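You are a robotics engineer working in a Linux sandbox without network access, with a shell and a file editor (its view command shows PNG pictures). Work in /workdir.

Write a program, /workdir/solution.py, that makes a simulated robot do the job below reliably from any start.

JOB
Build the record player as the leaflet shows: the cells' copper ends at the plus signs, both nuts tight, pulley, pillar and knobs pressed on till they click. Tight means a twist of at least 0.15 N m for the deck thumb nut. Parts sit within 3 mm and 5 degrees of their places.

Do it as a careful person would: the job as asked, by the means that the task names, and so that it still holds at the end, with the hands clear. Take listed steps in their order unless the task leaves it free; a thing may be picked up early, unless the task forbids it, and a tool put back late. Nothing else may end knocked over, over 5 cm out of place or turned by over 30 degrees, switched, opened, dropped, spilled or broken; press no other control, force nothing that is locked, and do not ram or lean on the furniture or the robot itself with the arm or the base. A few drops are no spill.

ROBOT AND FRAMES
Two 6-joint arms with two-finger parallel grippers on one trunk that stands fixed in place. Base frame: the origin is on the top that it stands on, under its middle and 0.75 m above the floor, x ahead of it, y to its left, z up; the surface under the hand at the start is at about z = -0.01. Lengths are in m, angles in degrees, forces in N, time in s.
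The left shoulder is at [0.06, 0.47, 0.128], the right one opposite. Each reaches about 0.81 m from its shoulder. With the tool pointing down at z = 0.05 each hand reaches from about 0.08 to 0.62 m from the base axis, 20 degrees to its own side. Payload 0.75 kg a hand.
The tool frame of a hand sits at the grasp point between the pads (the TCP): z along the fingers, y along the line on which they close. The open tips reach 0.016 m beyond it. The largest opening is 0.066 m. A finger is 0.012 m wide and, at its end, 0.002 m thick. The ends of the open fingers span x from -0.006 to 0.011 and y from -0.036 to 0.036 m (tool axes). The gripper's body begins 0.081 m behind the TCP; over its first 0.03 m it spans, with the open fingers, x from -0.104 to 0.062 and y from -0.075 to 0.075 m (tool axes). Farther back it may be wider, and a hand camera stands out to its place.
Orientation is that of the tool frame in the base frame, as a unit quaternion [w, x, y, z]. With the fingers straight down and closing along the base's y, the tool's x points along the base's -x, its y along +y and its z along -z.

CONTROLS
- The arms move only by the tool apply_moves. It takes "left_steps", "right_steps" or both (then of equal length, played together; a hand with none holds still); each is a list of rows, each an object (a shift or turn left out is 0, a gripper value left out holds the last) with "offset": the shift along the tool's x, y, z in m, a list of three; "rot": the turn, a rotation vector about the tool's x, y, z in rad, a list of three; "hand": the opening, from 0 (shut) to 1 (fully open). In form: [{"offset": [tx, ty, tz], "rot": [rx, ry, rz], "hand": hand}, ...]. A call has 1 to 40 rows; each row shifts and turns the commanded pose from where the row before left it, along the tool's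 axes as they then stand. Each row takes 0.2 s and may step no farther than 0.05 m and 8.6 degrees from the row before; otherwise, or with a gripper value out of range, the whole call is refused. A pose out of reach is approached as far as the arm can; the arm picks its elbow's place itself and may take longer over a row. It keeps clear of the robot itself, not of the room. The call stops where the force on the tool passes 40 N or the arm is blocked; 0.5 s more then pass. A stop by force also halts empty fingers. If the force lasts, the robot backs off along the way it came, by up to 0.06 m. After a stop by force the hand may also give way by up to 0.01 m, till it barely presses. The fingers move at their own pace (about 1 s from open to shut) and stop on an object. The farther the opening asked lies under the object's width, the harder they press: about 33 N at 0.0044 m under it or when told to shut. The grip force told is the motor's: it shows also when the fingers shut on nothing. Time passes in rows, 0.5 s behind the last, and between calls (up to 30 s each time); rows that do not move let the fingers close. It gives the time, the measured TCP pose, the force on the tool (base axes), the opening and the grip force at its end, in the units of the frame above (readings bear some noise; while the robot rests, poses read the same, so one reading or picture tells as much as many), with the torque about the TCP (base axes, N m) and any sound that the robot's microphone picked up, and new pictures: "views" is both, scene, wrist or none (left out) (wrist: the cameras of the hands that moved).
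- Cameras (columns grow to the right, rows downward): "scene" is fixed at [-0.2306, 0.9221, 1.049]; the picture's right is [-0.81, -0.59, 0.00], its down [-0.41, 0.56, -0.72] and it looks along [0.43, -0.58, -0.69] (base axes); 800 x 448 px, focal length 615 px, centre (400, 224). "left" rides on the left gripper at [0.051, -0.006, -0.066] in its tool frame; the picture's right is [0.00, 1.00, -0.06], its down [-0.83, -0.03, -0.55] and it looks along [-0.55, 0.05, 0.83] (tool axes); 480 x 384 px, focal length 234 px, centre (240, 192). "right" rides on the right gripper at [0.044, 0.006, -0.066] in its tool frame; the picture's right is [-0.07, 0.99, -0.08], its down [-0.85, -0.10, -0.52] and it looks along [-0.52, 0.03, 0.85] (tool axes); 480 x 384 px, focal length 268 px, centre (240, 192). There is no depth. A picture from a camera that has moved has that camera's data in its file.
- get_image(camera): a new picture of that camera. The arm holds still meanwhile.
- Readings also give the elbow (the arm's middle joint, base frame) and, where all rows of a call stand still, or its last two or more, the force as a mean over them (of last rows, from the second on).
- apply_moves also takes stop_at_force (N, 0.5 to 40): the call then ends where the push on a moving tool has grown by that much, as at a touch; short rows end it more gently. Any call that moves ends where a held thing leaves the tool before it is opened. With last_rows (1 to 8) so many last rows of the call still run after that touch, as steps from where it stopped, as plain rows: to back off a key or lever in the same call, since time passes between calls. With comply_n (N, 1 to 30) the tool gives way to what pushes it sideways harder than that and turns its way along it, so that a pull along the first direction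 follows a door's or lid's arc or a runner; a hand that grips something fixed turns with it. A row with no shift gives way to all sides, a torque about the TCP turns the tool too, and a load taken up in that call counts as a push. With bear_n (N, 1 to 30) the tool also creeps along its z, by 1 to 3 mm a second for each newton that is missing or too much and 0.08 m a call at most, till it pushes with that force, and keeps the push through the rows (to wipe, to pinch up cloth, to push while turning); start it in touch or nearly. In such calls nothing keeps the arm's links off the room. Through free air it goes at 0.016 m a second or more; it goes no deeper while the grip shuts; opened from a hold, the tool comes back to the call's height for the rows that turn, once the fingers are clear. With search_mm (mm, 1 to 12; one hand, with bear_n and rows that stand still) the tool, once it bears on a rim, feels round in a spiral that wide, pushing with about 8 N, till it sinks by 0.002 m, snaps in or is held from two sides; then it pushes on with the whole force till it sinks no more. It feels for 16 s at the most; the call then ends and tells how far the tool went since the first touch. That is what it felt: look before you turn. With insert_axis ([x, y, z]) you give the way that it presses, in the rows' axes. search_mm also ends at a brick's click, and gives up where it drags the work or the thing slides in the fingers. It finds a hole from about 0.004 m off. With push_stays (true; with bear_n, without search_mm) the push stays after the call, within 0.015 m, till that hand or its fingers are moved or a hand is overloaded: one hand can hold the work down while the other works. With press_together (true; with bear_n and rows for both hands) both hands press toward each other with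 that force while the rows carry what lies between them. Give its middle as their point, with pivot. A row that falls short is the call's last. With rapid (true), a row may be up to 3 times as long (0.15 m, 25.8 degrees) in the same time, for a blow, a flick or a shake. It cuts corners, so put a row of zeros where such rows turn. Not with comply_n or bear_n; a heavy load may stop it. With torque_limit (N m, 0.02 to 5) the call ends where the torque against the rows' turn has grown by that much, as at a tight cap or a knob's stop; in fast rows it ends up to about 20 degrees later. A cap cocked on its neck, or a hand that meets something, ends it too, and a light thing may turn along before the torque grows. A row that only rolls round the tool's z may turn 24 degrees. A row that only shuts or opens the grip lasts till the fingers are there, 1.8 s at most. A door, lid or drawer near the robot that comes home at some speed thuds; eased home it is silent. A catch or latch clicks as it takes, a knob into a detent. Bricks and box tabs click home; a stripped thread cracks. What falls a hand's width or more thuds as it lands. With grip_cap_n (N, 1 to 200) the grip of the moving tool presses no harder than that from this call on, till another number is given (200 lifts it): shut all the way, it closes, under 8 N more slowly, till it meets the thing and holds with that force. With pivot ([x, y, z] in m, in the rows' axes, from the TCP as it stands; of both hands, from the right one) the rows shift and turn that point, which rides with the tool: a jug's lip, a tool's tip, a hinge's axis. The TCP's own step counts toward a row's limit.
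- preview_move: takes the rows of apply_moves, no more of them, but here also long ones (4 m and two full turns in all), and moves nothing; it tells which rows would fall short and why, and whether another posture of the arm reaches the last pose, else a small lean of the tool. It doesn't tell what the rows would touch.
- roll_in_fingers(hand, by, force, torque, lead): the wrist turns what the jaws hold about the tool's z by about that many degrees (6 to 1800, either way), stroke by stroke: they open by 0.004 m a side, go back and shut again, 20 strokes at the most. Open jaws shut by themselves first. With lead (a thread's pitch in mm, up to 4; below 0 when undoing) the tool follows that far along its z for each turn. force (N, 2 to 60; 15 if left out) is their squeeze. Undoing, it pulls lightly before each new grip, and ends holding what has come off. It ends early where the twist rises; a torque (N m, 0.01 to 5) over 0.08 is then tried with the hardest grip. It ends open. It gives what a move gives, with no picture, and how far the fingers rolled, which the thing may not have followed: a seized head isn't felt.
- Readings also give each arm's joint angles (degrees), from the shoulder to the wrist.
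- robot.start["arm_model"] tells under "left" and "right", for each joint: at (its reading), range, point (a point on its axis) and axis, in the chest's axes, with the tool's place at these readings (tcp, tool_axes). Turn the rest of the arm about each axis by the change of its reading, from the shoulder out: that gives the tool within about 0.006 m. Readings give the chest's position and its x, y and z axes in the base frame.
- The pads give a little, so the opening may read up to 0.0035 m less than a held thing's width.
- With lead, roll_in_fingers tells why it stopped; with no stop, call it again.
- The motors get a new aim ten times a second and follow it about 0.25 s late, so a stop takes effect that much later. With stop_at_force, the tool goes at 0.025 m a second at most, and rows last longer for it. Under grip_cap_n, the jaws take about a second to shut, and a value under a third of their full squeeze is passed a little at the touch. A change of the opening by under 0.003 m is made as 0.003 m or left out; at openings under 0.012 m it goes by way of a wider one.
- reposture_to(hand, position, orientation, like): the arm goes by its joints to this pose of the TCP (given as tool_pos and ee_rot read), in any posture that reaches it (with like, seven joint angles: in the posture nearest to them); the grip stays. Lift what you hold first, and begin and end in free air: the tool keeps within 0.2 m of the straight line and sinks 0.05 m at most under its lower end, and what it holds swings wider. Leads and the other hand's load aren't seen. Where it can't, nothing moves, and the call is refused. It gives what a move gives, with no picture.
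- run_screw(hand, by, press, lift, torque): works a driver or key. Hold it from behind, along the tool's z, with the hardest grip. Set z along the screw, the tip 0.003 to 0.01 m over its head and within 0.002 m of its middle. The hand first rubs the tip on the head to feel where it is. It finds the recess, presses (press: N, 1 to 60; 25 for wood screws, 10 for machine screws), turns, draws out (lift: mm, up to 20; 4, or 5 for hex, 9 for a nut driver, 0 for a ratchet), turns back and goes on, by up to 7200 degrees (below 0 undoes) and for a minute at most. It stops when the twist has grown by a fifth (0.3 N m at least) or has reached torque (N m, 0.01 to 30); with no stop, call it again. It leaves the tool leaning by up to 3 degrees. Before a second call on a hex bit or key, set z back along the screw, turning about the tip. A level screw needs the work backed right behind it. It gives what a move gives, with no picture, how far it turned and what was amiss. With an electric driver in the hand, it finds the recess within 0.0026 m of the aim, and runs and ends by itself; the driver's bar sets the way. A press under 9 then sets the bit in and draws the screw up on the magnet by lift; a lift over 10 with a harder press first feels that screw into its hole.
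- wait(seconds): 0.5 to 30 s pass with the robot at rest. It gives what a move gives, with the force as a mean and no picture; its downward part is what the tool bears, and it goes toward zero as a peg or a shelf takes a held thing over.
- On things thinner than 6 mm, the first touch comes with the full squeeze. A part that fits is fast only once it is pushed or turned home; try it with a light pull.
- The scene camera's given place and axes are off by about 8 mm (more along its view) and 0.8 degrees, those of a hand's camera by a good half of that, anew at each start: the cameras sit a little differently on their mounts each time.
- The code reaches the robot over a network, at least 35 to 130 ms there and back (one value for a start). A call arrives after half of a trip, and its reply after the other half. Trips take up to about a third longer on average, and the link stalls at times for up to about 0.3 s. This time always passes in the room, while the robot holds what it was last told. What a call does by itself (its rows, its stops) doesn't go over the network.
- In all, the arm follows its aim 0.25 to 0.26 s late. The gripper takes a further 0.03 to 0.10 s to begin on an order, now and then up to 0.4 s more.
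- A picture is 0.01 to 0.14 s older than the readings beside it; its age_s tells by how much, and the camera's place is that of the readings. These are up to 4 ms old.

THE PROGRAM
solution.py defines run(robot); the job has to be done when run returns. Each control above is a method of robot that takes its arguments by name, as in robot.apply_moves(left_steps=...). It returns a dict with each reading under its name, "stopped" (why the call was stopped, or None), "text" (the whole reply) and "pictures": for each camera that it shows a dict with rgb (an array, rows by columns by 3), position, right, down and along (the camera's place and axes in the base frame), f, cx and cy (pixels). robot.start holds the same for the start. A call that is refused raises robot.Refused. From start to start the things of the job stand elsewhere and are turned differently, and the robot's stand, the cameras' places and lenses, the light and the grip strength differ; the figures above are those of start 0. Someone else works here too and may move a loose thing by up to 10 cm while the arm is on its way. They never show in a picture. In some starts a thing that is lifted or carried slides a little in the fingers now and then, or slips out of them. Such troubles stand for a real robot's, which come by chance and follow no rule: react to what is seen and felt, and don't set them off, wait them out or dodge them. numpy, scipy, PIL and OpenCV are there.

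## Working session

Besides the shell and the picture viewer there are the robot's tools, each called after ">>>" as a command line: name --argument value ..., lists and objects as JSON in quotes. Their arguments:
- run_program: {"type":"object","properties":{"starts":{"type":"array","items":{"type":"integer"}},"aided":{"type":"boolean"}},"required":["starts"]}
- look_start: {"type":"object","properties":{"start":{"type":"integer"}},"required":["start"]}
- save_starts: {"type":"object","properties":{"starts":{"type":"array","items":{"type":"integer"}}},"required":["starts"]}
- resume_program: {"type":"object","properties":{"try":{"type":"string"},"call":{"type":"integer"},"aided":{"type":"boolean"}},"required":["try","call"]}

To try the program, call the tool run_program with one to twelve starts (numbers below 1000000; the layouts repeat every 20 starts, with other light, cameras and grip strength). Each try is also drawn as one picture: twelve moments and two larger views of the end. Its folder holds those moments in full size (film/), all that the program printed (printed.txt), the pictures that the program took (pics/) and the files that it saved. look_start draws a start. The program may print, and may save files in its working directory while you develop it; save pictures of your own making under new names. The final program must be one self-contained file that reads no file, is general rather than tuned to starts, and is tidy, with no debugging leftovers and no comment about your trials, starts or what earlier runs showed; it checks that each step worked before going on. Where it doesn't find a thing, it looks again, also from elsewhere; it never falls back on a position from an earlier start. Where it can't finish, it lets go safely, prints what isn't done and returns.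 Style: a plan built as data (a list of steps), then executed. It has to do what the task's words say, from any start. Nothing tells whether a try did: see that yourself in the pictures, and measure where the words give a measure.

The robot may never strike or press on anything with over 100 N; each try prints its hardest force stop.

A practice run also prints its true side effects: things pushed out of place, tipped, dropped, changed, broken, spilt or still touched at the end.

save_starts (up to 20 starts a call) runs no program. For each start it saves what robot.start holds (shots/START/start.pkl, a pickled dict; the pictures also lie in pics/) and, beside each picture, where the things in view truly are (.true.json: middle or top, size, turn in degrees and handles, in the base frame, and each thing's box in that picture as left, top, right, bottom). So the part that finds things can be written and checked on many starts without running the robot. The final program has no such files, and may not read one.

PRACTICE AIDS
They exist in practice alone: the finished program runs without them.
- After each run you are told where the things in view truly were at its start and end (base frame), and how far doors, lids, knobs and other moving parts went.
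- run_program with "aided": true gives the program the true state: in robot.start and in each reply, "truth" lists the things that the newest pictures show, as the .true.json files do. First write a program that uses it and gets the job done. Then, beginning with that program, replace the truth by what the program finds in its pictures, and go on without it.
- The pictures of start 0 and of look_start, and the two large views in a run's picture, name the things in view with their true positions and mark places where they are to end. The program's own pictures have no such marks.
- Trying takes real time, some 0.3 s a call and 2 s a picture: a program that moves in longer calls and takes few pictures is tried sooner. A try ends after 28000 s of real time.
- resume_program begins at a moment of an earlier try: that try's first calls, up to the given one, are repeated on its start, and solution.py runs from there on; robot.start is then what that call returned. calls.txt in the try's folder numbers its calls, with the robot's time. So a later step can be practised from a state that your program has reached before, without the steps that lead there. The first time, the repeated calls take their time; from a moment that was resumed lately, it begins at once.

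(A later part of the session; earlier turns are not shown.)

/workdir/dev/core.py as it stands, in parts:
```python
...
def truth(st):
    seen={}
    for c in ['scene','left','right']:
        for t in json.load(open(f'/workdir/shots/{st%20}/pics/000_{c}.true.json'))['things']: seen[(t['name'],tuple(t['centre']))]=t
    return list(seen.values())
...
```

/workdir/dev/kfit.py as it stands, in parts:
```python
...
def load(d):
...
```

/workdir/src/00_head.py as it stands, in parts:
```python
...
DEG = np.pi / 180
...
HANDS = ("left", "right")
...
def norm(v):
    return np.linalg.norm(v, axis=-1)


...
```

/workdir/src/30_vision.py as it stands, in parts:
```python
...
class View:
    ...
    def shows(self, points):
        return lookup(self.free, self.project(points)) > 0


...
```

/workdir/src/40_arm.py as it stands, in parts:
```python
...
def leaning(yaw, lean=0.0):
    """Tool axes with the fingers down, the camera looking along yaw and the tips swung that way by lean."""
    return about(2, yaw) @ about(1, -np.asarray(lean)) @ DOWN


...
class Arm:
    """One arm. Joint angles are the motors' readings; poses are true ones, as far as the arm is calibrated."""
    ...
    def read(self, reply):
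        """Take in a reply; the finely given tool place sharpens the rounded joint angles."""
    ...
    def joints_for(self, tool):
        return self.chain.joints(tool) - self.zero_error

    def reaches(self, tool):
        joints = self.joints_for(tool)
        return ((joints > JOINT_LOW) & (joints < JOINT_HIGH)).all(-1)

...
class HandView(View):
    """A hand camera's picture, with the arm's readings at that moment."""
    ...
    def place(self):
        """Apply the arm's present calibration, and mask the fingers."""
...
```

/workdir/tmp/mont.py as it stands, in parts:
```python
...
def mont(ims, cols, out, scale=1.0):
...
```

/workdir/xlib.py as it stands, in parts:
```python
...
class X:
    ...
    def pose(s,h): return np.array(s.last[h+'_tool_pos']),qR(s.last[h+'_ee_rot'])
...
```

```bash
cd /workdir && cat src/30_vision.py src/40_arm.py body.py
```

```text
# ---------------------------------------------------------------------------
# Pictures, and fitting shapes to their edges
# ---------------------------------------------------------------------------

OPPONENT = np.array([[1 / 3, 1 / 3, 1 / 3], [0.8, -0.8, 0], [0.35, 0.35, -0.7]], np.float32)


class View:
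    """One picture with its camera's pose; `free` marks the pixels that the robot itself does not cover."""

    def __init__(self, rgb, focal, centre, camera_pose):
        self.rgb = np.ascontiguousarray(rgb, np.uint8)
        self.focal, self.centre, self.pose = focal, np.array(centre) - 0.5, camera_pose
        self.free = np.ones(self.rgb.shape[:2], np.uint8)
        self._slopes = None

    def seen_from(self, frame):
        """The same picture with its camera's pose given in another frame."""
        self.slopes()
        other = copy.copy(self)
        other.pose = inverse(frame) @ self.pose
        return other

    def slopes(self):
        """Colour gradients along columns and rows, and the contrast that counts as a clear edge at each pixel."""
        if self._slopes is None:
            colour = cv2.GaussianBlur(self.rgb.astype(np.float32) @ OPPONENT.T, (0, 0), 0.7)
            clear = 1.2 + 0.02 * cv2.GaussianBlur(colour[..., 0], (0, 0), 2.0)
            self._slopes = cv2.Scharr(colour, -1, 1, 0) / 32, cv2.Scharr(colour, -1, 0, 1) / 32, clear
        return self._slopes

    def project(self, points):
        local = (points - self.pose[:3, 3]) @ self.pose[:3, :3]
        return local[..., :2] / np.maximum(local[..., 2:], 1e-4) * self.focal + self.centre

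    def rays(self, pixels):
        flat = (np.asarray(pixels) - self.centre) / self.focal
        return unit(np.concatenate([flat, np.ones_like(flat[..., :1])], -1)) @ self.pose[:3, :3].T

    def shows(self, points):
        return lookup(self.free, self.project(points)) > 0


def lookup(image, pixels):
    """The image's values at the nearest pixels; zero outside it."""
    column, row = np.moveaxis(np.rint(np.clip(pixels, -1, 9999)).astype(np.int32), -1, 0)
    height, width = image.shape[:2]
    inside = (column >= 0) & (column < width) & (row >= 0) & (row < height)
    values = image[np.where(inside, row, 0), np.where(inside, column, 0)]
    return values * inside.reshape(inside.shape + (1,) * (image.ndim - 2))


def sample(image, pixels):
    return cv2.remap(image, pixels.astype(np.float32), None, cv2.INTER_CUBIC, borderMode=cv2.BORDER_REPLICATE)


def visible_outline(view, shape, where, others=(), reach=2.0):
    """The edge points of a placed shape that the view can show: index, point, image normal and weight."""
    eye = apply(inverse(where), view.pose[:3, 3])
    points, tangents, weight = shape.outline(eye, (reach + 1.5) / view.focal)
    index = np.flatnonzero((weight > 0) & view.shows(apply(where, points)))
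    index = index[~shape.hides(points[index], eye)]
    for other, place in others:
        into = inverse(place) @ where
        index = index[~other.hides(apply(into, points[index]), apply(into, eye), 0.3 * MM)]
    points = points[index]
    step = view.project(apply(where, points + 1e-5 * tangents[index])) - view.project(apply(where, points))
    return index, points, unit(np.c_[step[:, 1], -step[:, 0]]), weight[index]


def find_edges(view, pixels, normals, reach):
    """Along each normal, the offset of the likeliest edge and how clear it is (0 to 1)."""
    offsets = np.arange(-int(2 * reach) - 1, int(2 * reach) + 2) / 2
    line = pixels[:, None] + offsets[:, None] * normals[:, None]
    side = np.c_[-normals[:, 1], normals[:, 0]][:, None]
    by_column, by_row, clear = view.slopes()
    by_column, by_row = (sum(sample(g, line + k * side) for k in (-1.2, 0, 1.2)) / 3 for g in (by_column, by_row))
    nx, ny = normals[:, None, :1], normals[:, None, 1:]
    across, along = norm(by_column * nx + by_row * ny), norm(by_row * nx - by_column * ny)
    strength = np.maximum(across - along, 0) / sample(clear, line)
    before, here, after = across[:, :-2], across[:, 1:-1], across[:, 2:]
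    strength = (strength * lookup(view.free, line))[:, 1:-1] * (here >= before) * (here > after)
    found = offsets[1:-1] + 0.25 * (before - after) / np.minimum(before - 2 * here + after, -1e-6)
    appeal = strength / (strength + 2.5) * np.exp(-(offsets[1:-1] / reach) ** 2)
    best = np.arange(len(pixels)), appeal.argmax(1)
    return np.clip(found[best], -reach - 1, reach + 1), strength[best] ** 2 / (strength[best] ** 2 + 0.5)


@dataclass
class Fit:
    pose: np.ndarray
    information: np.ndarray
    support: float      # share of the expected outline that the pictures confirm
    seen: float         # how many outline points were in view


def fit_shape(shape, views, start, trust, reaches=(5, 3, 2, 1.5), others=(), slack=0.0, expected=None):
    """Refine a shape's pose on image edges.

    `trust` is the information matrix of the expected pose, for twists in the shape's frame;
    `slack` is how far each camera may stand off its given place.
    """
    where = start
    expected = start if expected is None else expected
    for reach in reaches:
        terms = []
        for view in views:
            _, points, normals, weight = visible_outline(view, shape, where, others, reach)
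            if len(points) < 4:
                continue
            offset, clear = find_edges(view, view.project(apply(where, points)), normals, reach)
            into = inverse(view.pose) @ where
            local = apply(into, points)
            pull = np.c_[normals, -dot(normals, local[:, :2]) / local[:, 2]] * view.focal / local[:, 2:]
            pull = pull @ into[:3, :3]
            play = normals * slack * view.focal / local[:, 2:]
            terms.append((np.c_[pull, np.cross(points, pull)], play, offset, clear, weight))
        if not terms:
            return Fit(where, np.zeros((6, 6)), 0.0, 0.0)
        offset, clear, weight = (np.concatenate([term[i] for term in terms]) for i in (2, 3, 4))
        jacobian = np.c_[np.vstack([term[0] for term in terms]), block_diag(*(term[1] for term in terms))]
        prior = block_diag(trust, np.eye(2 * len(terms)))
        drift = np.r_[to_twist(inverse(where) @ expected), np.zeros(2 * len(terms))]
        miss = offset
        for width in np.array([0.7, 0.45, 0.3, 0.3]) * reach:
            share = weight * clear / (1 + (miss / width) ** 2) ** 2 / (0.4 * reach) ** 2
            normal = jacobian.T @ (jacobian * share[:, None])
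            step = np.linalg.solve(normal + prior, jacobian.T @ (share * offset) + prior @ drift)
            miss = offset - jacobian @ step
        where = where @ from_twist(step)
    support = np.sum(weight * clear * np.exp(-(miss / 0.9) ** 2)) / np.sum(weight)
    return Fit(where, normal[:6, :6], support, np.sum(weight))


def trusting(where, shift, spin, axes=None):
    """Information matrix for a pose known to within these shifts and spins, given along some axes."""
    into = (np.eye(3) if axes is None else axes).T @ where[:3, :3]
    return block_diag(*(into.T @ np.diag(np.ones(3) / np.square(spread)) @ into for spread in (shift, spin)))
# ---------------------------------------------------------------------------
# The arms: kinematics, sag and friction, and moves
# ---------------------------------------------------------------------------

UPPER_ARM, UPPER_BEND, FOREARM, WRIST_TO_TCP = 0.30586, 0.19596, 0.3, 0.19977
LONGEST_REACH = 0.6035
JOINT_LOW = np.radians([-170, -100, 19, -120, 12, -171])
JOINT_HIGH = np.radians([170, 67, 160, 120, 123, 171])
STIFFNESS = np.array([70.0, 360, 340, 70, 70, 10])          # N m / rad
FRICTION = np.radians([0.2, 0.2, 0.3, 0.1, 0.12, 0.33])     # the lag of each unloaded joint
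FRICTION_PER_LOAD = np.radians([0, 0.06, 0.06, 0, 0, 0])
FULL_OPENING = 0.066
FINGERTIP = 15.9 * MM       # along the tool's z
PAD_MIDDLE = 3.7 * MM       # along the tool's x
DOWN = np.diag([-1.0, 1, -1])


def about(axis, angles):
    """Rotations about a coordinate axis, for an array of angles."""
    i, j = (axis + 1) % 3, (axis + 2) % 3
    out = np.zeros(np.shape(angles) + (3, 3))
    out[..., axis, axis] = 1
    out[..., i, i] = out[..., j, j] = np.cos(angles)
    out[..., j, i] = np.sin(angles)
    out[..., i, j] = -out[..., j, i]
    return out


def leaning(yaw, lean=0.0):
    """Tool axes with the fingers down, the camera looking along yaw and the tips swung that way by lean."""
    return about(2, yaw) @ about(1, -np.asarray(lean)) @ DOWN


class Chain:
    """The nominal kinematics of one arm; joints and poses may come in batches."""

    def __init__(self, shoulder):
        self.shoulder = np.array(shoulder, float)

    def links(self, joints):
        """A point on each joint's axis, the axes, and the tool's pose."""
        q = np.moveaxis(joints, -1, 0)
        waist = about(2, q[0])
        elbow = self.shoulder + UPPER_ARM * (waist @ about(1, q[1] + UPPER_BEND))[..., 2]
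        forearm = waist @ about(1, q[1] + q[2]) @ about(2, q[3])
        wrist = elbow + FOREARM * forearm[..., 2]
        tool = np.zeros(q.shape[1:] + (4, 4)) + np.eye(4)
        tool[..., :3, :3] = forearm @ about(1, q[4]) @ about(2, q[5])
        tool[..., :3, 3] = wrist + WRIST_TO_TCP * tool[..., :3, 2]
        shoulder = self.shoulder + 0 * elbow
        axes = waist[..., 2], waist[..., 1], waist[..., 1], forearm[..., 2], forearm[..., 1], tool[..., :3, 2]
        return np.stack([shoulder, shoulder, elbow, wrist, wrist, wrist], -2), np.stack(axes, -2), tool

    def tool(self, joints):
        return self.links(joints)[2]

    def jacobian(self, joints):
        points, axes, tool = self.links(joints)
        return np.c_[np.cross(axes, tool[:3, 3] - points), axes].T

    def gravity(self, joints):
        """The torque of the arm's own weight on each joint."""
        points, axes, tool = self.links(joints)
        shoulder, _, elbow, wrist = points[:4]
        torque = np.zeros(6)
        for kilos, centre, carried_by in ((0.8, shoulder + 0.68 * (elbow - shoulder), 2),
                                          (0.74, elbow + 0.63 * (wrist - elbow), 3),
                                          (0.8, wrist + tool[:3, :3] @ (-0.012, 0, 0.085), 5)):
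            torque[:carried_by] += dot(np.cross(centre - points, -9.81 * kilos * EZ), axes)[:carried_by]
        return torque

    def joints(self, tool):
        """Joint angles for a tool pose; out of reach, the elbow comes out straighter than its limit."""
        x, y, z = np.moveaxis(tool[..., :3, 3] - WRIST_TO_TCP * tool[..., :3, 2] - self.shoulder, -1, 0)
        cosine = (x * x + y * y + z * z - UPPER_ARM ** 2 - FOREARM ** 2) / (2 * UPPER_ARM * FOREARM)
        bend = np.arccos(np.clip(cosine, -1, 1))
        lift = np.arctan2(np.hypot(x, y), z) - np.arctan2(FOREARM * np.sin(bend), UPPER_ARM + FOREARM * np.cos(bend))
        waist = np.arctan2(y, x)
        rest = np.swapaxes(about(2, waist) @ about(1, lift + bend), -1, -2) @ tool[..., :3, :3]
        return np.stack([waist, lift - UPPER_BEND, bend + UPPER_BEND,
                         np.arctan2(rest[..., 1, 2], rest[..., 0, 2]), np.arccos(np.clip(rest[..., 2, 2], -1, 1)),
                         np.arctan2(rest[..., 2, 1], -rest[..., 2, 0])], -1)


class Trouble(Exception):
    """A step did not go as planned; it may be tried again."""


class Arm:
    """One arm. Joint angles are the motors' readings; poses are true ones, as far as the arm is calibrated."""

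    def __init__(self, robot, name):
        self.robot, self.name = robot, name
        model = robot.start["arm_model"][name]
        self.chain = Chain(np.add(model["point"][1], (0, 0, robot.start["chest position"][2])))
        self.side = np.sign(self.chain.shoulder[1])
        self.zero_error = np.zeros(6)       # true joint angles minus their readings
        self.mount_error = np.eye(4)        # true camera in the frame of the given one
        self.mount = np.eye(4)              # true camera in the tool frame
        self.lag = np.zeros((2, 6))         # what the friction model misses, going down and going up
        self.held, self.grip = None, None   # the part in the fingers and its pose in the tool frame
        self.sounds = []
        self.read(robot.start)
        self.aim = self.joints - self.sag(self.joints)

    def read(self, reply):
        """Take in a reply; the finely given tool place sharpens the rounded joint angles."""
        value = {key[len(self.name) + 1:]: item for key, item in reply.items() if key.startswith(self.name + "_")}
        rough = np.radians(np.delete(value["joint angles"], 2)) * np.where((1, 0, 0, 1, 0, 1), -self.side, 1)
        tool = self.chain.tool(rough)
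        rows = np.vstack([self.chain.jacobian(rough)[:3] / (0.08 * MM), np.eye(6) / (0.03 * DEG)])
        miss = np.r_[(value["tool_pos"] - tool[:3, 3]) / (0.08 * MM), np.zeros(6)]
        self.joints = rough + np.linalg.lstsq(rows, miss, rcond=None)[0]
        self.force = np.array(value.get("mean force", value["ft_force"]), float)
        self.torque = np.array(value["ft_torque"], float)
        self.opening, self.squeeze = value["grip_width"], value["grip_force"]

    @property
    def tool(self):
        return self.tool_at(self.joints)

    def tool_at(self, joints):
        return self.chain.tool(joints + self.zero_error)

    def joints_for(self, tool):
        return self.chain.joints(tool) - self.zero_error

    def reaches(self, tool):
        joints = self.joints_for(tool)
        return ((joints > JOINT_LOW) & (joints < JOINT_HIGH)).all(-1)

    def sag(self, joints):
        return self.chain.gravity(joints) / STIFFNESS

    def friction(self, joints):
        return FRICTION + FRICTION_PER_LOAD * abs(self.chain.gravity(joints))

    def lead(self, joints, way):
        """How far the aim must lie from these joint angles for each joint to arrive going that way."""
        return way * self.friction(joints) + abs(way) * np.where(way > 0, self.lag[1], self.lag[0]) - self.sag(joints)

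    def send(self, aims, opening=None, rest=0, **options):
        """Lead the motors' aim through these joint angles, one row each unless a step is too long for that."""
        rows, poses = [], [self.chain.tool(self.aim)]
        for aim in aims:
            step = to_twist(inverse(poses[-1]) @ self.chain.tool(aim))
            count = int(max(norm(step[:3]) / 0.045, norm(step[3:]) / (8 * DEG), abs(aim - self.aim).max() / 0.5)) + 1
            poses += list(self.chain.tool(np.linspace(self.aim, aim, count + 1)[1:]))
            self.aim = np.array(aim)
        for before, after in zip(poses, poses[1:]):
            step = to_twist(inverse(before) @ after)
            rows.append({"offset": step[:3].tolist(), "rot": step[3:].tolist()})
        rows += [{} for _ in range(max(rest, not rows))]
        if opening is not None:
            rows[0]["hand"] = float(np.clip(opening / FULL_OPENING, 0, 1))
        for first in range(0, len(rows), 40):
            reply = self.robot.apply_moves(**{self.name + "_steps": rows[first:first + 40]}, **options)
            self.read(reply)
            self.sounds += [line for line in reply["text"].splitlines() if "sound" in line]
            if reply["stopped"] or "out of reach" in reply["text"]:
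                self.aim = self.joints - self.sag(self.joints)
                raise Trouble(f"the {self.name} arm was stopped: {reply['stopped'] or 'out of reach'}")

    def follow(self, path, **options):
        """Move through free air along joint angles, with the aim ahead by the sag and the friction."""
        aims, before, way = [], self.joints, np.zeros(6)
        lead = self.aim - self.joints + self.sag(self.joints)
        run = np.zeros(6)
        for joints in path:
            moves = abs(joints - before) > 0.03 * DEG
            run = np.where(moves & (np.sign(joints - before) != way), 0, run) + abs(joints - before) * moves
            way = np.where(moves, np.sign(joints - before), way)
            before = np.where(moves, joints, before)
            aims.append(joints + self.lead(joints, way) + lead * (way == 0))
        self.send(aims, **options)
        miss = np.clip(path[-1] - self.joints, -0.5 * DEG, 0.5 * DEG)
        self.lag[(way > 0).astype(int), range(6)] += 0.4 * miss * (run > 0.3 * DEG)
        self.lag = np.clip(self.lag, -0.6 * DEG, 0.6 * DEG)

    def route(self, stations, pace=1.0):
        """Joint angles for each row of a move through the stations, easing in and out."""
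        path = []
        for start, end in zip([self.joints] + list(stations), stations):
            tools = self.chain.tool(np.linspace(start, end, 9))
            steps = np.array([to_twist(inverse(a) @ b) for a, b in zip(tools, tools[1:])])
            length = 8 * max(norm(steps[:, :3]).max() / 0.04, norm(steps[:, 3:]).max() / (7 * DEG)) / pace
            speed = np.r_[0.4, np.ones(int(length)), 0.6, 0.2] if length > 0.3 else np.ones(1)
            path += list(start + np.outer(np.cumsum(speed) / speed.sum(), end - start))
        return path

    def picture(self):
        shot = self.robot.get_image(camera=self.name)["pictures"][self.name]
        return HandView(self, shot)


class HandView(View):
    """A hand camera's picture, with the arm's readings at that moment."""

    def __init__(self, arm, shot):
        axes = Rotation.from_matrix(np.transpose([shot["right"], shot["down"], shot["along"]])).as_matrix()
        super().__init__(shot["rgb"], shot["f"], (shot["cx"], shot["cy"]), pose(shot["position"], axes))
        self.arm, self.joints, self.opening = arm, arm.joints, arm.opening
        self.given_mount = inverse(arm.chain.tool(arm.joints)) @ self.pose
        self.place()

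    def place(self):
        """Apply the arm's present calibration, and mask the fingers."""
        self.pose = self.arm.mount
        self.free = np.ones_like(self.free)
        for side, beam in itertools.product((1, -1), FINGER_BEAMS):
            corners = np.array([(x, side * (self.opening / 2 / MM + y), z)
                                for z, *edges, thick in beam for x in edges for y in (0, thick)]) * MM
            cv2.fillConvexPoly(self.free, cv2.convexHull(np.rint(self.project(corners)).astype(np.int32)), 0)
        self.free = cv2.erode(self.free, np.ones((5, 5)), borderValue=0)
        self.pose = self.arm.tool_at(self.joints) @ self.given_mount @ self.arm.mount_error
        self.tool = self.pose @ inverse(self.arm.mount)


# Cross-sections of a finger's beams and bridge: z, from x, to x, thickness (mm, tool axes).
FINGER_BEAMS = (((15.9, -1.5, 8.8, 0.9), (-5.3, -4.9, 4.7, 8), (-35, -9.6, 0, 16.5), (-62, -15, -5, 19)),
                ((15.9, -1.5, 8.8, 0.9), (-5.3, 4.7, 14.1, 7.5), (-38, 13.5, 22.5, 17.5)),
                ((-38, 13.5, 22.5, 17.5), (-47, 20, 31, 20), (-60, 20, 31, 20)),
                ((-55, -14, 30, 20), (-70, -14, 24, 20)))
SURVEY = ((40, 0.36, 0.22, 0, 10), (62, 0.47, 0.19, -50, 10), (78, 0.36, 0.21, 25, -10), (72, 0.22, 0.21, -5, -15),
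          (35, 0.21, 0.21, 0, -12), (5, 0.23, 0.20, 30, -5), (0, 0.38, 0.21, -15, 0), (5, 0.48, 0.19, 75, -5), (24, 0.42, 0.20, 0, -8), (42, 0.44, 0.20, -110, -10), (55, 0.42, 0.20, 115, -10), (50, 0.52, 0.16, 5, 5), (52, 0.36, 0.16, -25, 25))
def run(robot):
    arms=[Arm(robot,h) for h in HANDS]; log=[]
    def at(arm,a,r,z,roll,lean):
        a=-arm.side*a*DEG
        return arm.joints_for(pose(np.r_[arm.chain.shoulder[:2]+r*np.array([np.cos(a),np.sin(a)]),z],leaning(a-arm.side*roll*DEG,lean*DEG)))
    park=lambda arm:arm.follow(arm.route([at(arm,-10,0.22,0.24,0,0)]))
    park(arms[1])
    for arm in arms:
        for s in SURVEY:
            q=at(arm,*s); arm.follow(arm.route([q]),rest=1)
            log.append((arm.name,arm.joints,arm.opening,robot.get_image(camera=arm.name)['pictures'][arm.name],q))
        park(arm)
    import pickle; pickle.dump(log,open('survey.pkl','wb'))
```

>>> run_program --starts '[0,18]' --aided true

```text
start 0: the program ran to its end; ended at 100 s after 55 calls; force stops 0; side effects: none; picture: runs/007_start0/film.png
truly, at the start (base frame, m): record player case middle [0.435, 0.076, 0.033], turned -90.0 degrees; turntable motor middle [0.237, -0.114, 0.028], turned -93.0 degrees; small loudspeaker middle [0.2, -0.255, 0.016], turned -124.0 degrees; baby cell middle [0.301, 0.166, 0.014], turned -93.0 degrees; baby cell middle [0.259, 0.093, 0.014], turned 87.0 degrees; deck plate middle [0.397, 0.37, 0.026], turned 167.0 degrees; idler wheel middle [0.316, -0.173, 0.007], turned -93.0 degrees; turntable platter middle [0.448, -0.184, 0.014], turned 166.0 degrees; tone arm middle [0.151, 0.172, -0.001], turned -128.0 degrees; counterweight middle [0.222, 0.283, 0.01], turned 93.0 degrees; deck thumb nut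 middle [0.404, -0.327, 0.008], turned 165.0 degrees; deck thumb nut middle [0.462, -0.323, 0.008], turned 124.0 degrees; motor pulley middle [0.315, -0.109, 0.008], turned -93.0 degrees; tone arm pillar middle [0.335, -0.225, 0.013], turned -171.0 degrees; push-on control cap middle [0.246, -0.331, 0.01], turned -50.0 degrees; push-on control cap middle [0.342, -0.356, -0.002], turned -175.0 degrees
truly, at the end (base frame, m): record player case middle [0.435, 0.076, 0.033], turned -90.0 degrees; turntable motor middle [0.237, -0.114, 0.028], turned -93.0 degrees; small loudspeaker middle [0.2, -0.255, 0.016], turned -124.0 degrees; baby cell middle [0.301, 0.166, 0.014], turned -93.0 degrees; baby cell middle [0.259, 0.093, 0.014], turned 87.0 degrees; deck plate middle [0.397, 0.37, 0.026], turned 167.0 degrees; idler wheel middle [0.316, -0.173, 0.007], turned -93.0 degrees; turntable platter middle [0.448, -0.184, 0.014], turned 166.0 degrees; tone arm middle [0.151, 0.172, -0.001], turned -128.0 degrees; counterweight middle [0.222, 0.283, 0.01], turned 93.0 degrees; deck thumb nut middle [0.404, -0.327, 0.008], turned 165.0 degrees; deck thumb nut middle [0.462, -0.323, 0.008], turned 124.0 degrees; motor pulley middle [0.315, -0.109, 0.008], turned -93.0 degrees; tone arm pillar middle [0.335, -0.225, 0.013], turned -171.0 degrees; push-on control cap middle [0.246, -0.331, 0.01], turned -50.0 degrees; push-on control cap middle [0.342, -0.356, -0.002], turned -175.0 degrees

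start 18: the program ran to its end; ended at 100 s after 55 calls; force stops 0; side effects: none; picture: runs/007_start18/film.png
truly, at the start (base frame, m): record player case middle [0.461, -0.015, 0.038], turned 103.0 degrees; turntable motor middle [0.279, -0.212, 0.033], turned -84.0 degrees; small loudspeaker middle [0.294, -0.457, 0.013], turned -11.0 degrees; baby cell middle [0.256, 0.132, 0.019], turned -91.0 degrees; baby cell middle [0.188, -0.004, 0.014], turned 14.0 degrees; deck plate middle [0.358, 0.284, 0.031], turned -174.0 degrees; idler wheel middle [0.387, -0.224, 0.012], turned 67.0 degrees; turntable platter middle [0.507, -0.253, 0.019], turned 26.0 degrees; tone arm middle [0.313, -0.024, 0.016], turned -174.0 degrees; counterweight middle [0.179, 0.126, 0.004], turned 175.0 degrees; deck thumb nut middle [0.421, -0.358, 0.013], turned -26.0 degrees; deck thumb nut middle [0.51, -0.374, 0.013], turned 22.0 degrees; motor pulley middle [0.356, -0.193, 0.013], turned -84.0 degrees; tone arm pillar middle [0.369, -0.3, 0.026], turned 152.0 degrees; push-on control cap middle [0.217, -0.372, 0.003], turned 136.0 degrees; push-on control cap middle [0.473, -0.432, 0.005], turned -54.0 degrees
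truly, at the end (base frame, m): record player case middle [0.461, -0.015, 0.038], turned 103.0 degrees; turntable motor middle [0.279, -0.212, 0.033], turned -84.0 degrees; small loudspeaker middle [0.294, -0.457, 0.013], turned -11.0 degrees; baby cell middle [0.256, 0.132, 0.019], turned -91.0 degrees; baby cell middle [0.188, -0.004, 0.014], turned 14.0 degrees; deck plate middle [0.358, 0.284, 0.031], turned -174.0 degrees; idler wheel middle [0.387, -0.224, 0.012], turned 67.0 degrees; turntable platter middle [0.507, -0.253, 0.019], turned 26.0 degrees; tone arm middle [0.313, -0.024, 0.016], turned -174.0 degrees; counterweight middle [0.179, 0.126, 0.004], turned 175.0 degrees; deck thumb nut middle [0.421, -0.358, 0.013], turned -26.0 degrees; deck thumb nut middle [0.51, -0.374, 0.013], turned 22.0 degrees; motor pulley middle [0.356, -0.193, 0.013], turned -84.0 degrees; tone arm pillar middle [0.369, -0.3, 0.026], turned 152.0 degrees; push-on control cap middle [0.217, -0.372, 0.003], turned 136.0 degrees; push-on control cap middle [0.473, -0.432, 0.005], turned -54.0 degrees
```

```bash
cd /workdir && cat tmp/mont.py dev/core.py dev/paints.py && python3 -c "
import pickle,sys,numpy as np
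sys.path.insert(0,'tmp')
from mont import mont
np.set_printoptions(precision=2,suppress=True,linewidth=150)
log=pickle.load(open('runs/007_start18/survey.pkl','rb'))
for h,q,o,p,t in log: print(h,np.degrees(q-t))
mont([l[3]['rgb'] for l in log],6,'tmp/a.png',0.6)
"
```

```text
import sys, cv2, numpy as np
def mont(ims, cols, out, scale=1.0):
    ims=[cv2.imread(i) if isinstance(i,str) else i for i in ims]
    if scale!=1: ims=[cv2.resize(i,None,fx=scale,fy=scale,interpolation=cv2.INTER_AREA if scale<1 else cv2.INTER_CUBIC) for i in ims]
    h=max(i.shape[0] for i in ims); w=max(i.shape[1] for i in ims)
    rows=(len(ims)+cols-1)//cols
    M=np.zeros((rows*h,cols*w,3),np.uint8)
    for k,i in enumerate(ims):
        r,c=divmod(k,cols); M[r*h:r*h+i.shape[0],c*w:c*w+i.shape[1]]=i
    cv2.imwrite(out,M)
if __name__=='__main__':
    mont(sys.argv[4:],int(sys.argv[2]),sys.argv[1],float(sys.argv[3]))
import glob,sys,pickle,json,time,os
sys.path[:0]=['/workdir/tmp']
from mont import mont
PAINTS=dict.fromkeys('wood grey black cream steel brass red teal copper blue brown pine dark'.split())
for f in sorted(glob.glob('/workdir/src/*.py')): exec(compile(open(f).read(),f,'exec'),globals())
np.set_printoptions(precision=2,suppress=True,linewidth=200)
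def truth(st):
    seen={}
    for c in ['scene','left','right']:
        for t in json.load(open(f'/workdir/shots/{st%20}/pics/000_{c}.true.json'))['things']: seen[(t['name'],tuple(t['centre']))]=t
    return list(seen.values())
def overlay(view,items,size=None,k=2,flip=True,pad=1.25,others=()):
    pts=[]
    for sh,T in items:
        i,p,n,w=visible_outline(view,sh,T,others); pts.append(view.project(apply(T,p)))
    H,W=view.rgb.shape[:2]
    if size and len(pts[0]):
        lo,hi=pts[0].min(0),pts[0].max(0); c=(lo+hi)/2; k=size/((hi-lo).max()*pad+6); out=(size,size)
    elif size: c=np.array([W-1,H-1])/2; k=size/W; out=(size,size)
    else: c=np.array([W-1,H-1])/2; out=(int(W*k),int(H*k))
    s=-k if flip else k; o=(np.array(out)-1)/2-s*c
    src=view.rgb[...,::-1].copy(); src[...,0]=np.where(view.free>0,src[...,0],src[...,0]//2+60)
    im=cv2.warpAffine(src,np.array([[s,0,o[0]],[0,s,o[1]]]),out,flags=cv2.INTER_CUBIC)
    for P,col in zip(pts,itertools.cycle([(0,255,0),(255,0,255),(255,255,0),(0,128,255)])):
        for u in P*s+o: cv2.circle(im,tuple((u*16).astype(int)),14,col,-1,cv2.LINE_AA,4)
    return im
PAINTS=dict.fromkeys('wood grey black cream steel brass red teal copper blue brown pine dark'.split())
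left [-0.38  0.39  0.1   0.41 -0.06 -0.3 ]
left [ 0.3   0.37 -0.38 -0.18  0.28  0.35]
left [ 0.06  0.01  0.11 -0.19  0.08  0.4 ]
left [ 0.04 -0.13  0.08  0.05  0.1  -0.12]
left [-0.28  0.07  0.01  0.42  0.02  0.  ]
left [-0.27 -0.16  0.    0.35  0.22 -0.32]
left [ 0.09  0.01  0.03  0.29 -0.25 -0.3 ]
left [-0.16 -0.15  0.26  0.18 -0.22 -0.26]
left [ 0.2  -0.08  0.55 -0.1  -0.3   0.1 ]
left [ 0.04  0.06 -0.06  0.05  0.18  0.15]
left [-0.   -0.    0.03 -0.24 -0.17  0.18]
left [ 0.22 -0.33  0.74 -0.25 -0.31  0.11]
left [-0.04  0.3  -0.32 -0.19 -0.04 -0.18]
right [ 0.33  0.28  0.08 -0.18  0.03 -0.  ]
right [-0.23 -0.14  0.37 -0.03 -0.26 -0.15]
right [-0.35  0.14 -0.07  0.29  0.08 -0.4 ]
right [-0.23  0.15 -0.37  0.16  0.47  0.02]
right [ 0.12  0.06  0.19  0.02 -0.18  0.1 ]
right [-0.06 -0.38  0.37 -0.08  0.18  0.22]
right [ 0.18  0.02 -0.25 -0.41  0.16  0.3 ]
right [ 0.19  0.03 -0.09 -0.21  0.14  0.06]
right [-0.15  0.01  0.16  0.12  0.02 -0.3 ]
right [-0.07  0.05  0.2   0.04 -0.24  0.05]
right [ 0.18 -0.08  0.06  0.13  0.05  0.12]
right [-0.17 -0.05  0.03  0.03 -0.01  0.09]
right [ 0.05  0.54 -0.51  0.08  0.03  0.18]
```

View /workdir/tmp/a.png

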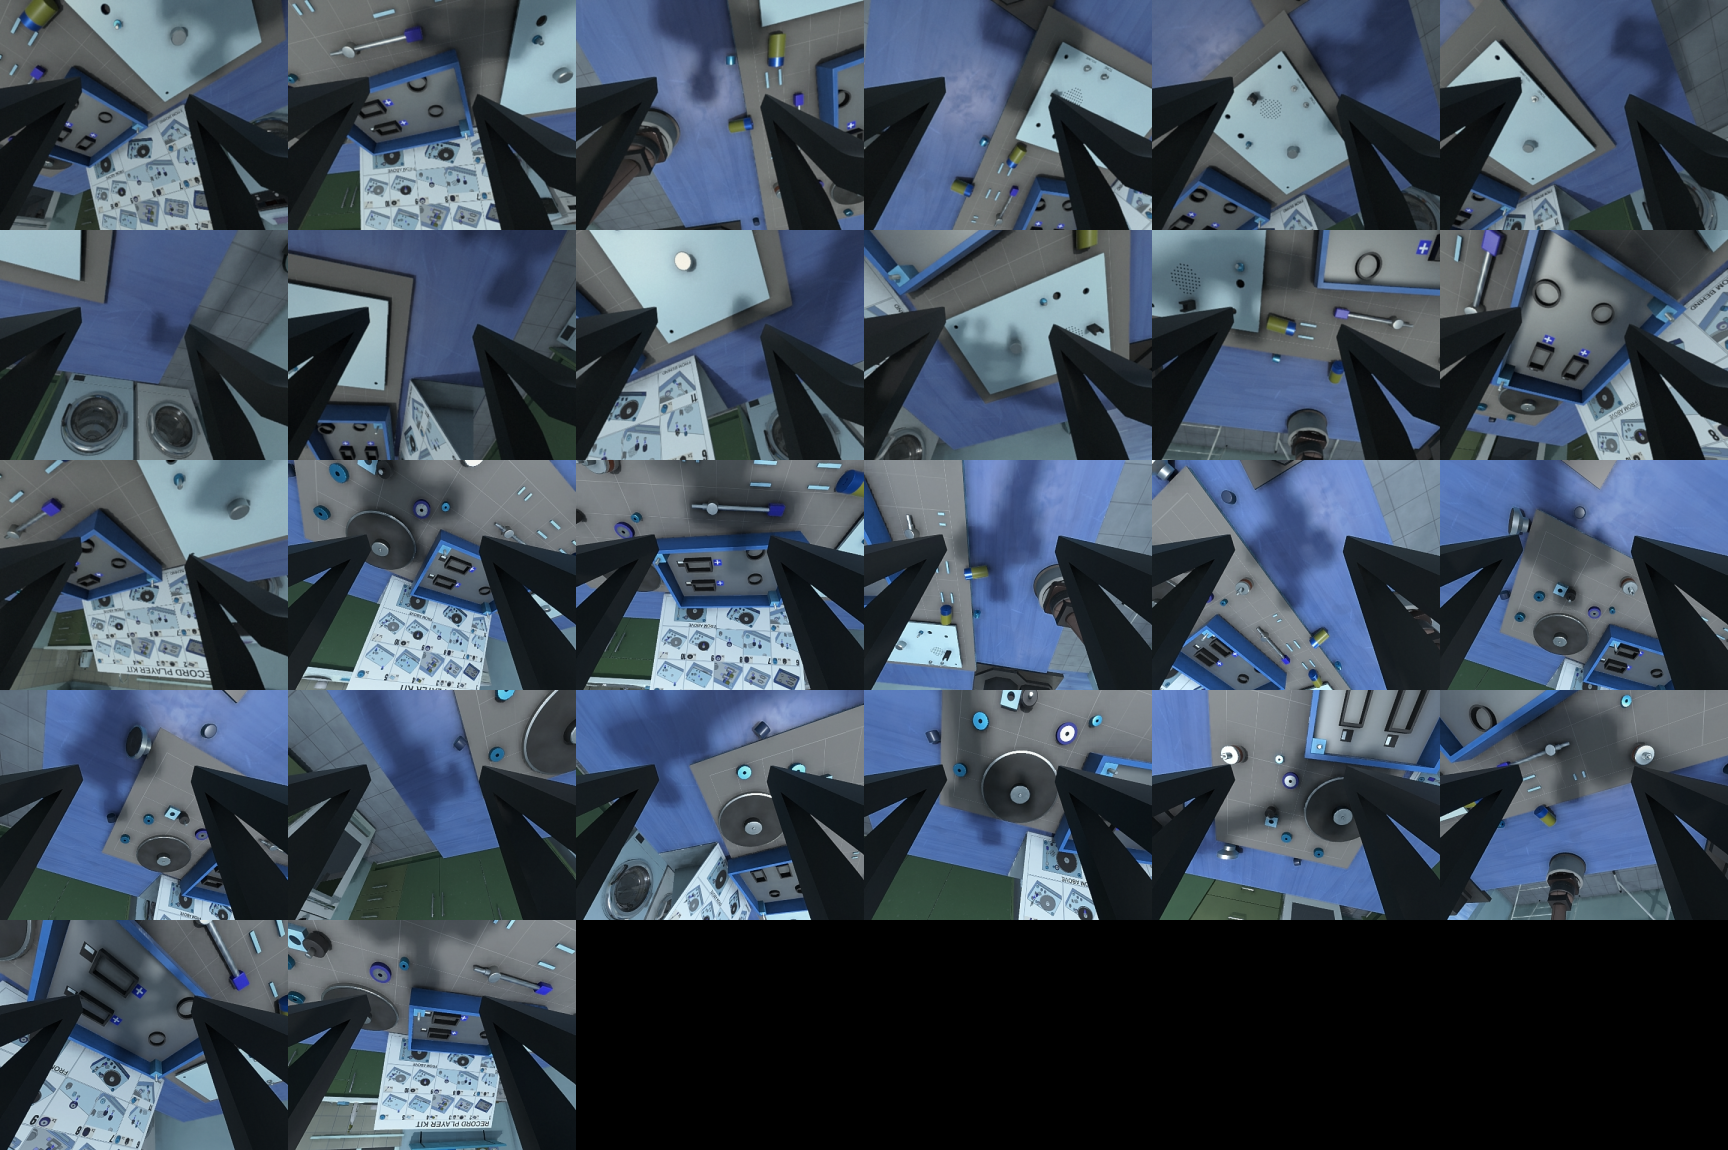

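```bash
cd /workdir && cat >> dev/core.py <<'EOF'
class FakeRobot:
    def __init__(s,st): s.start=pickle.load(open(f'/workdir/shots/{st}/start.pkl','rb'))
def load_survey(st):
    rb=FakeRobot(st); arms={h:Arm(rb,h) for h in HANDS}; views=[]
    f=sorted(glob.glob(f'/workdir/runs/*_start{st}/survey.pkl'))[-1]
    for h,q,o,p,t in pickle.load(open(f,'rb')):
        a=arms[h]; a.joints,a.opening=q,o
        v=HandView(a,p); a.mount=v.given_mount; v.place(); views.append(v)
    return rb,arms,views
EOF
cat > tmp/cov.py <<'EOF'
exec(open('/workdir/dev/core.py').read())
rb,arms,views=load_survey(18)
for st in range(20):
    out=[]
    for t in truth(st):
        c=np.array(t['centre']); P=c+0.015*np.array([[1,0,0],[-1,0,0],[0,1,0],[0,-1,0]])
        n=[norm(v.pose[:3,3]-c) for v in views if v.shows(P).all()]
        n=sorted(n)
        if sum(d<0.42 for d in n)<3: out.append((t['name'][-8:],t['centre'][:2],np.round(n[:4],2).tolist()))
    print(st,len(truth(st)),out)
g=np.stack(np.meshgrid(np.arange(0.66,0,-0.04),np.arange(0.56,-0.57,-0.04),[0.01],indexing='ij'),-1)[:,:,0]
n=sum((v.shows(g)&(norm(g-v.pose[:3,3])<0.42)).astype(int) for v in views)
for r in n: print(''.join(str(min(9,k)) for k in r))
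EOF
python3 tmp/cov.py
```

```text
0 16 []
1 16 [('dspeaker', [0.135, -0.229], [0.28, 0.3, 0.48]), ('tone arm', [0.238, 0.007], [0.38, 0.42, 0.42]), ('humb nut', [0.282, -0.368], [0.29, 0.34]), ('m pillar', [0.224, -0.289], [0.27, 0.31, 0.53]), ('trol cap', [0.091, -0.354], [0.29, 0.59])]
2 16 [('le motor', [0.224, -0.203], [0.29, 0.29, 0.45]), ('dspeaker', [0.252, -0.465], [0.26, 0.29]), ('er wheel', [0.307, -0.257], [0.28, 0.31]), ('trol cap', [0.28, -0.298], [0.28, 0.3])]
3 16 [('dspeaker', [0.095, -0.253], [0.28, 0.31, 0.5]), ('er wheel', [0.268, -0.205], [0.29, 0.33, 0.44]), ('m pillar', [0.265, -0.272], [0.27, 0.28]), ('trol cap', [0.279, -0.359], [0.28, 0.33])]
4 16 [('m pillar', [0.316, -0.282], [0.28, 0.29])]
5 16 [('le motor', [0.249, -0.221], [0.29, 0.3, 0.44]), ('humb nut', [0.355, -0.465], [0.29, 0.42]), ('trol cap', [0.238, -0.432], [0.26, 0.28])]
6 16 [('le motor', [0.286, -0.246], [0.26, 0.28]), ('humb nut', [0.618, -0.376], [0.28, 0.42, 0.44, 0.46]), ('trol cap', [0.311, -0.473], [0.27, 0.32, 0.43])]
7 16 [('trol cap', [0.26, -0.279], [0.29, 0.3])]
8 16 [('le motor', [0.246, -0.261], [0.27, 0.5]), ('dspeaker', [0.274, -0.505], [0.26, 0.32])]
9 16 [('dspeaker', [0.033, -0.327], [0.29, 0.57]), ('er wheel', [0.219, -0.216], [0.3, 0.31, 0.47])]
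10 16 [('le motor', [0.253, -0.208], [0.28, 0.3, 0.43]), ('dspeaker', [0.33, -0.472], [0.27, 0.32, 0.43])]
11 16 [('dspeaker', [0.125, -0.217], [0.29, 0.32, 0.47, 0.59]), ('m pillar', [0.293, -0.263], [0.28, 0.29])]
12 16 [('le motor', [0.232, -0.179], [0.28, 0.3, 0.44]), ('m pillar', [0.282, -0.291], [0.28, 0.29])]
13 16 [('le motor', [0.264, -0.248], [0.27, 0.28]), ('dspeaker', [0.285, -0.497], [0.26, 0.31, 0.45]), ('aby cell', [0.242, 0.027], [0.39, 0.4, 0.43])]
14 16 [('aby cell', [0.047, 0.19], [0.3, 0.41, 0.45]), ('humb nut', [0.294, -0.348], [0.29, 0.34]), ('m pillar', [0.154, -0.223], [0.27, 0.3, 0.47]), ('trol cap', [0.035, -0.207], [0.29, 0.4, 0.47])]
15 16 [('le motor', [0.24, -0.186], [0.28, 0.3]), ('dspeaker', [0.228, -0.298], [0.27, 0.3, 0.54]), ('aby cell', [0.247, 0.023], [0.39, 0.41, 0.43])]
16 16 [('dspeaker', [0.066, -0.267], [0.28, 0.32, 0.52]), ('aby cell', [0.253, 0.202], [0.29, 0.32, 0.46]), ('er wheel', [0.254, -0.202], [0.3, 0.32, 0.44]), ('m pillar', [0.264, -0.263], [0.29, 0.29])]
17 16 [('le motor', [0.255, -0.23], [0.28, 0.3])]
18 16 []
19 16 []
12221022222111110232222202221
13321123224321112332322312221
23332454246411212554335433421
22356766257663465685447744421
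12346787556776677776488875421
23356877886676777666787775421
34356787768799688767778765313
33335797778987999998776653233
32244567899999999999776554222
22333333589999999998525644222
22333345558999888763424433221
11233355334554465544344432210
00113454356545644445443331000
00002243356455654545344310000
00000122244455654544222100000
00000011132334433323221100000
00000011121212232323211000000
```

```bash
cd /workdir && cat > tmp/cov.py <<'EOF'
exec(open('/workdir/dev/core.py').read())
rb,arms,v0=load_survey(18)
SURVEY = ((40, 0.36, 0.22, 0, 10), (62, 0.47, 0.19, -50, 10), (68,0.44,0.19,10,-10), (80, 0.35, 0.21, 25, -10), (85,0.26,0.19,-80,-5), (72, 0.22, 0.21, -5, -15), (52,0.31,0.19,110,-5),
          (35, 0.21, 0.21, 0, -12), (22,0.30,0.19,-110,-5), (5, 0.23, 0.20, 30, -5), (0, 0.38, 0.21, -15, 0), (8, 0.48, 0.19, 75, -5), (24, 0.42, 0.20, 0, -8), (42, 0.44, 0.20, -110, -10), (55, 0.42, 0.20, 115, -10), (50, 0.52, 0.16, 5, 5), (52, 0.36, 0.16, -25, 25))
def at(arm,a,r,z,roll,lean):
    a=-arm.side*a*DEG
    return pose(np.r_[arm.chain.shoulder[:2]+r*np.array([np.cos(a),np.sin(a)]),z],leaning(a-arm.side*roll*DEG,lean*DEG))
views=[]
for h,v in (('left',v0[0]),('right',v0[-1])):
    for s in SURVEY:
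        T=at(arms[h],*s)
        if not arms[h].reaches(T): print('no',h,s,np.degrees(arms[h].joints_for(T)))
        w=copy.copy(v); w.pose=T@arms[h].mount; views.append(w)
for st in range(20):
    out=[]
    for t in truth(st):
        c=np.array(t['centre']); P=c+0.015*np.array([[1,0,0],[-1,0,0],[0,1,0],[0,-1,0]])
        n=sorted([norm(v.pose[:3,3]-c) for v in views if v.shows(P).all()])
        if sum(d<0.36 for d in n)<3: out.append((t['name'][-8:],t['centre'][:2],np.round(n[:4],2).tolist()))
    if out: print(st,out)
g=np.stack(np.meshgrid(np.arange(0.66,0,-0.04),np.arange(0.56,-0.57,-0.04),[0.01],indexing='ij'),-1)[:,:,0]
n=sum((v.shows(g)&(norm(g-v.pose[:3,3])<0.36)).astype(int) for v in views)
for r in n: print(''.join(str(min(9,k)) for k in r))
EOF
python3 tmp/cov.py
```

```text
1 [('trol cap', [0.091, -0.354], [0.28, 0.29, 0.59])]
2 [('er wheel', [0.307, -0.257], [0.28, 0.31, 0.36, 0.45]), ('humb nut', [0.321, -0.416], [0.26, 0.27, 0.37, 0.38])]
4 [('m pillar', [0.316, -0.282], [0.28, 0.29, 0.36, 0.47])]
5 [('humb nut', [0.355, -0.465], [0.29, 0.3, 0.42]), ('trol cap', [0.238, -0.432], [0.26, 0.28])]
6 [('humb nut', [0.618, -0.376], [0.27, 0.42, 0.44, 0.46]), ('trol cap', [0.569, -0.376], [0.25, 0.39, 0.4, 0.41])]
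9 [('dspeaker', [0.033, -0.327], [0.28, 0.29, 0.58])]
13 [('humb nut', [0.595, -0.381], [0.26, 0.41, 0.42, 0.43])]
14 [('aby cell', [0.047, 0.19], [0.26, 0.3, 0.36, 0.41])]
15 [('trol cap', [0.328, -0.426], [0.28, 0.28, 0.39, 0.4])]
17 [('dspeaker', [0.329, -0.41], [0.25, 0.26, 0.37, 0.37]), ('trol cap', [0.555, -0.376], [0.25, 0.33, 0.39, 0.39])]
01111101100000000000111011100
00221122201100100112222212210
11231132223231211222222222311
11344434233331232233245423311
12234566533332233445577544321
22246666555664456744576864321
24356874468898669855578855323
23424786667999789876788643333
33333567799999999998786543332
23334445699999999999637743333
23344578779999999985647654332
12235568558954456865567553310
00126556578746656766665552000
00025554467565655566444642000
00012344454445646666434321000
00011123343234553434542211000
00001122232235442223322100000
```

```bash
cd /workdir && python3 - <<'EOF'
s=open('body.py').read()
i=s.index('def run')
s='''SURVEY = ((40, 0.36, 0.22, 0, 10), (62, 0.47, 0.19, -50, 10), (68,0.44,0.19,10,-10), (80, 0.35, 0.21, 25, -10), (85,0.26,0.19,-80,-5), (72, 0.22, 0.21, -5, -15), (52,0.31,0.19,110,-5),
          (35, 0.21, 0.21, 0, -12), (22,0.30,0.19,-110,-5), (5, 0.23, 0.20, 30, -5), (0, 0.36, 0.21, -15, -5), (5, 0.48, 0.19, 75, -5), (12,0.48,0.19,-10,-5), (26, 0.40, 0.20, 0, -10), (42, 0.44, 0.20, -110, -10), (55, 0.42, 0.20, 115, -10), (50, 0.52, 0.16, 5, 5), (52, 0.36, 0.16, -25, 25))
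'''+s[i:]
open('body.py','w').write(s)
EOF
cat src/00_head.py src/30_vision.py src/40_arm.py body.py > solution.py
```

```text
(no output)
```

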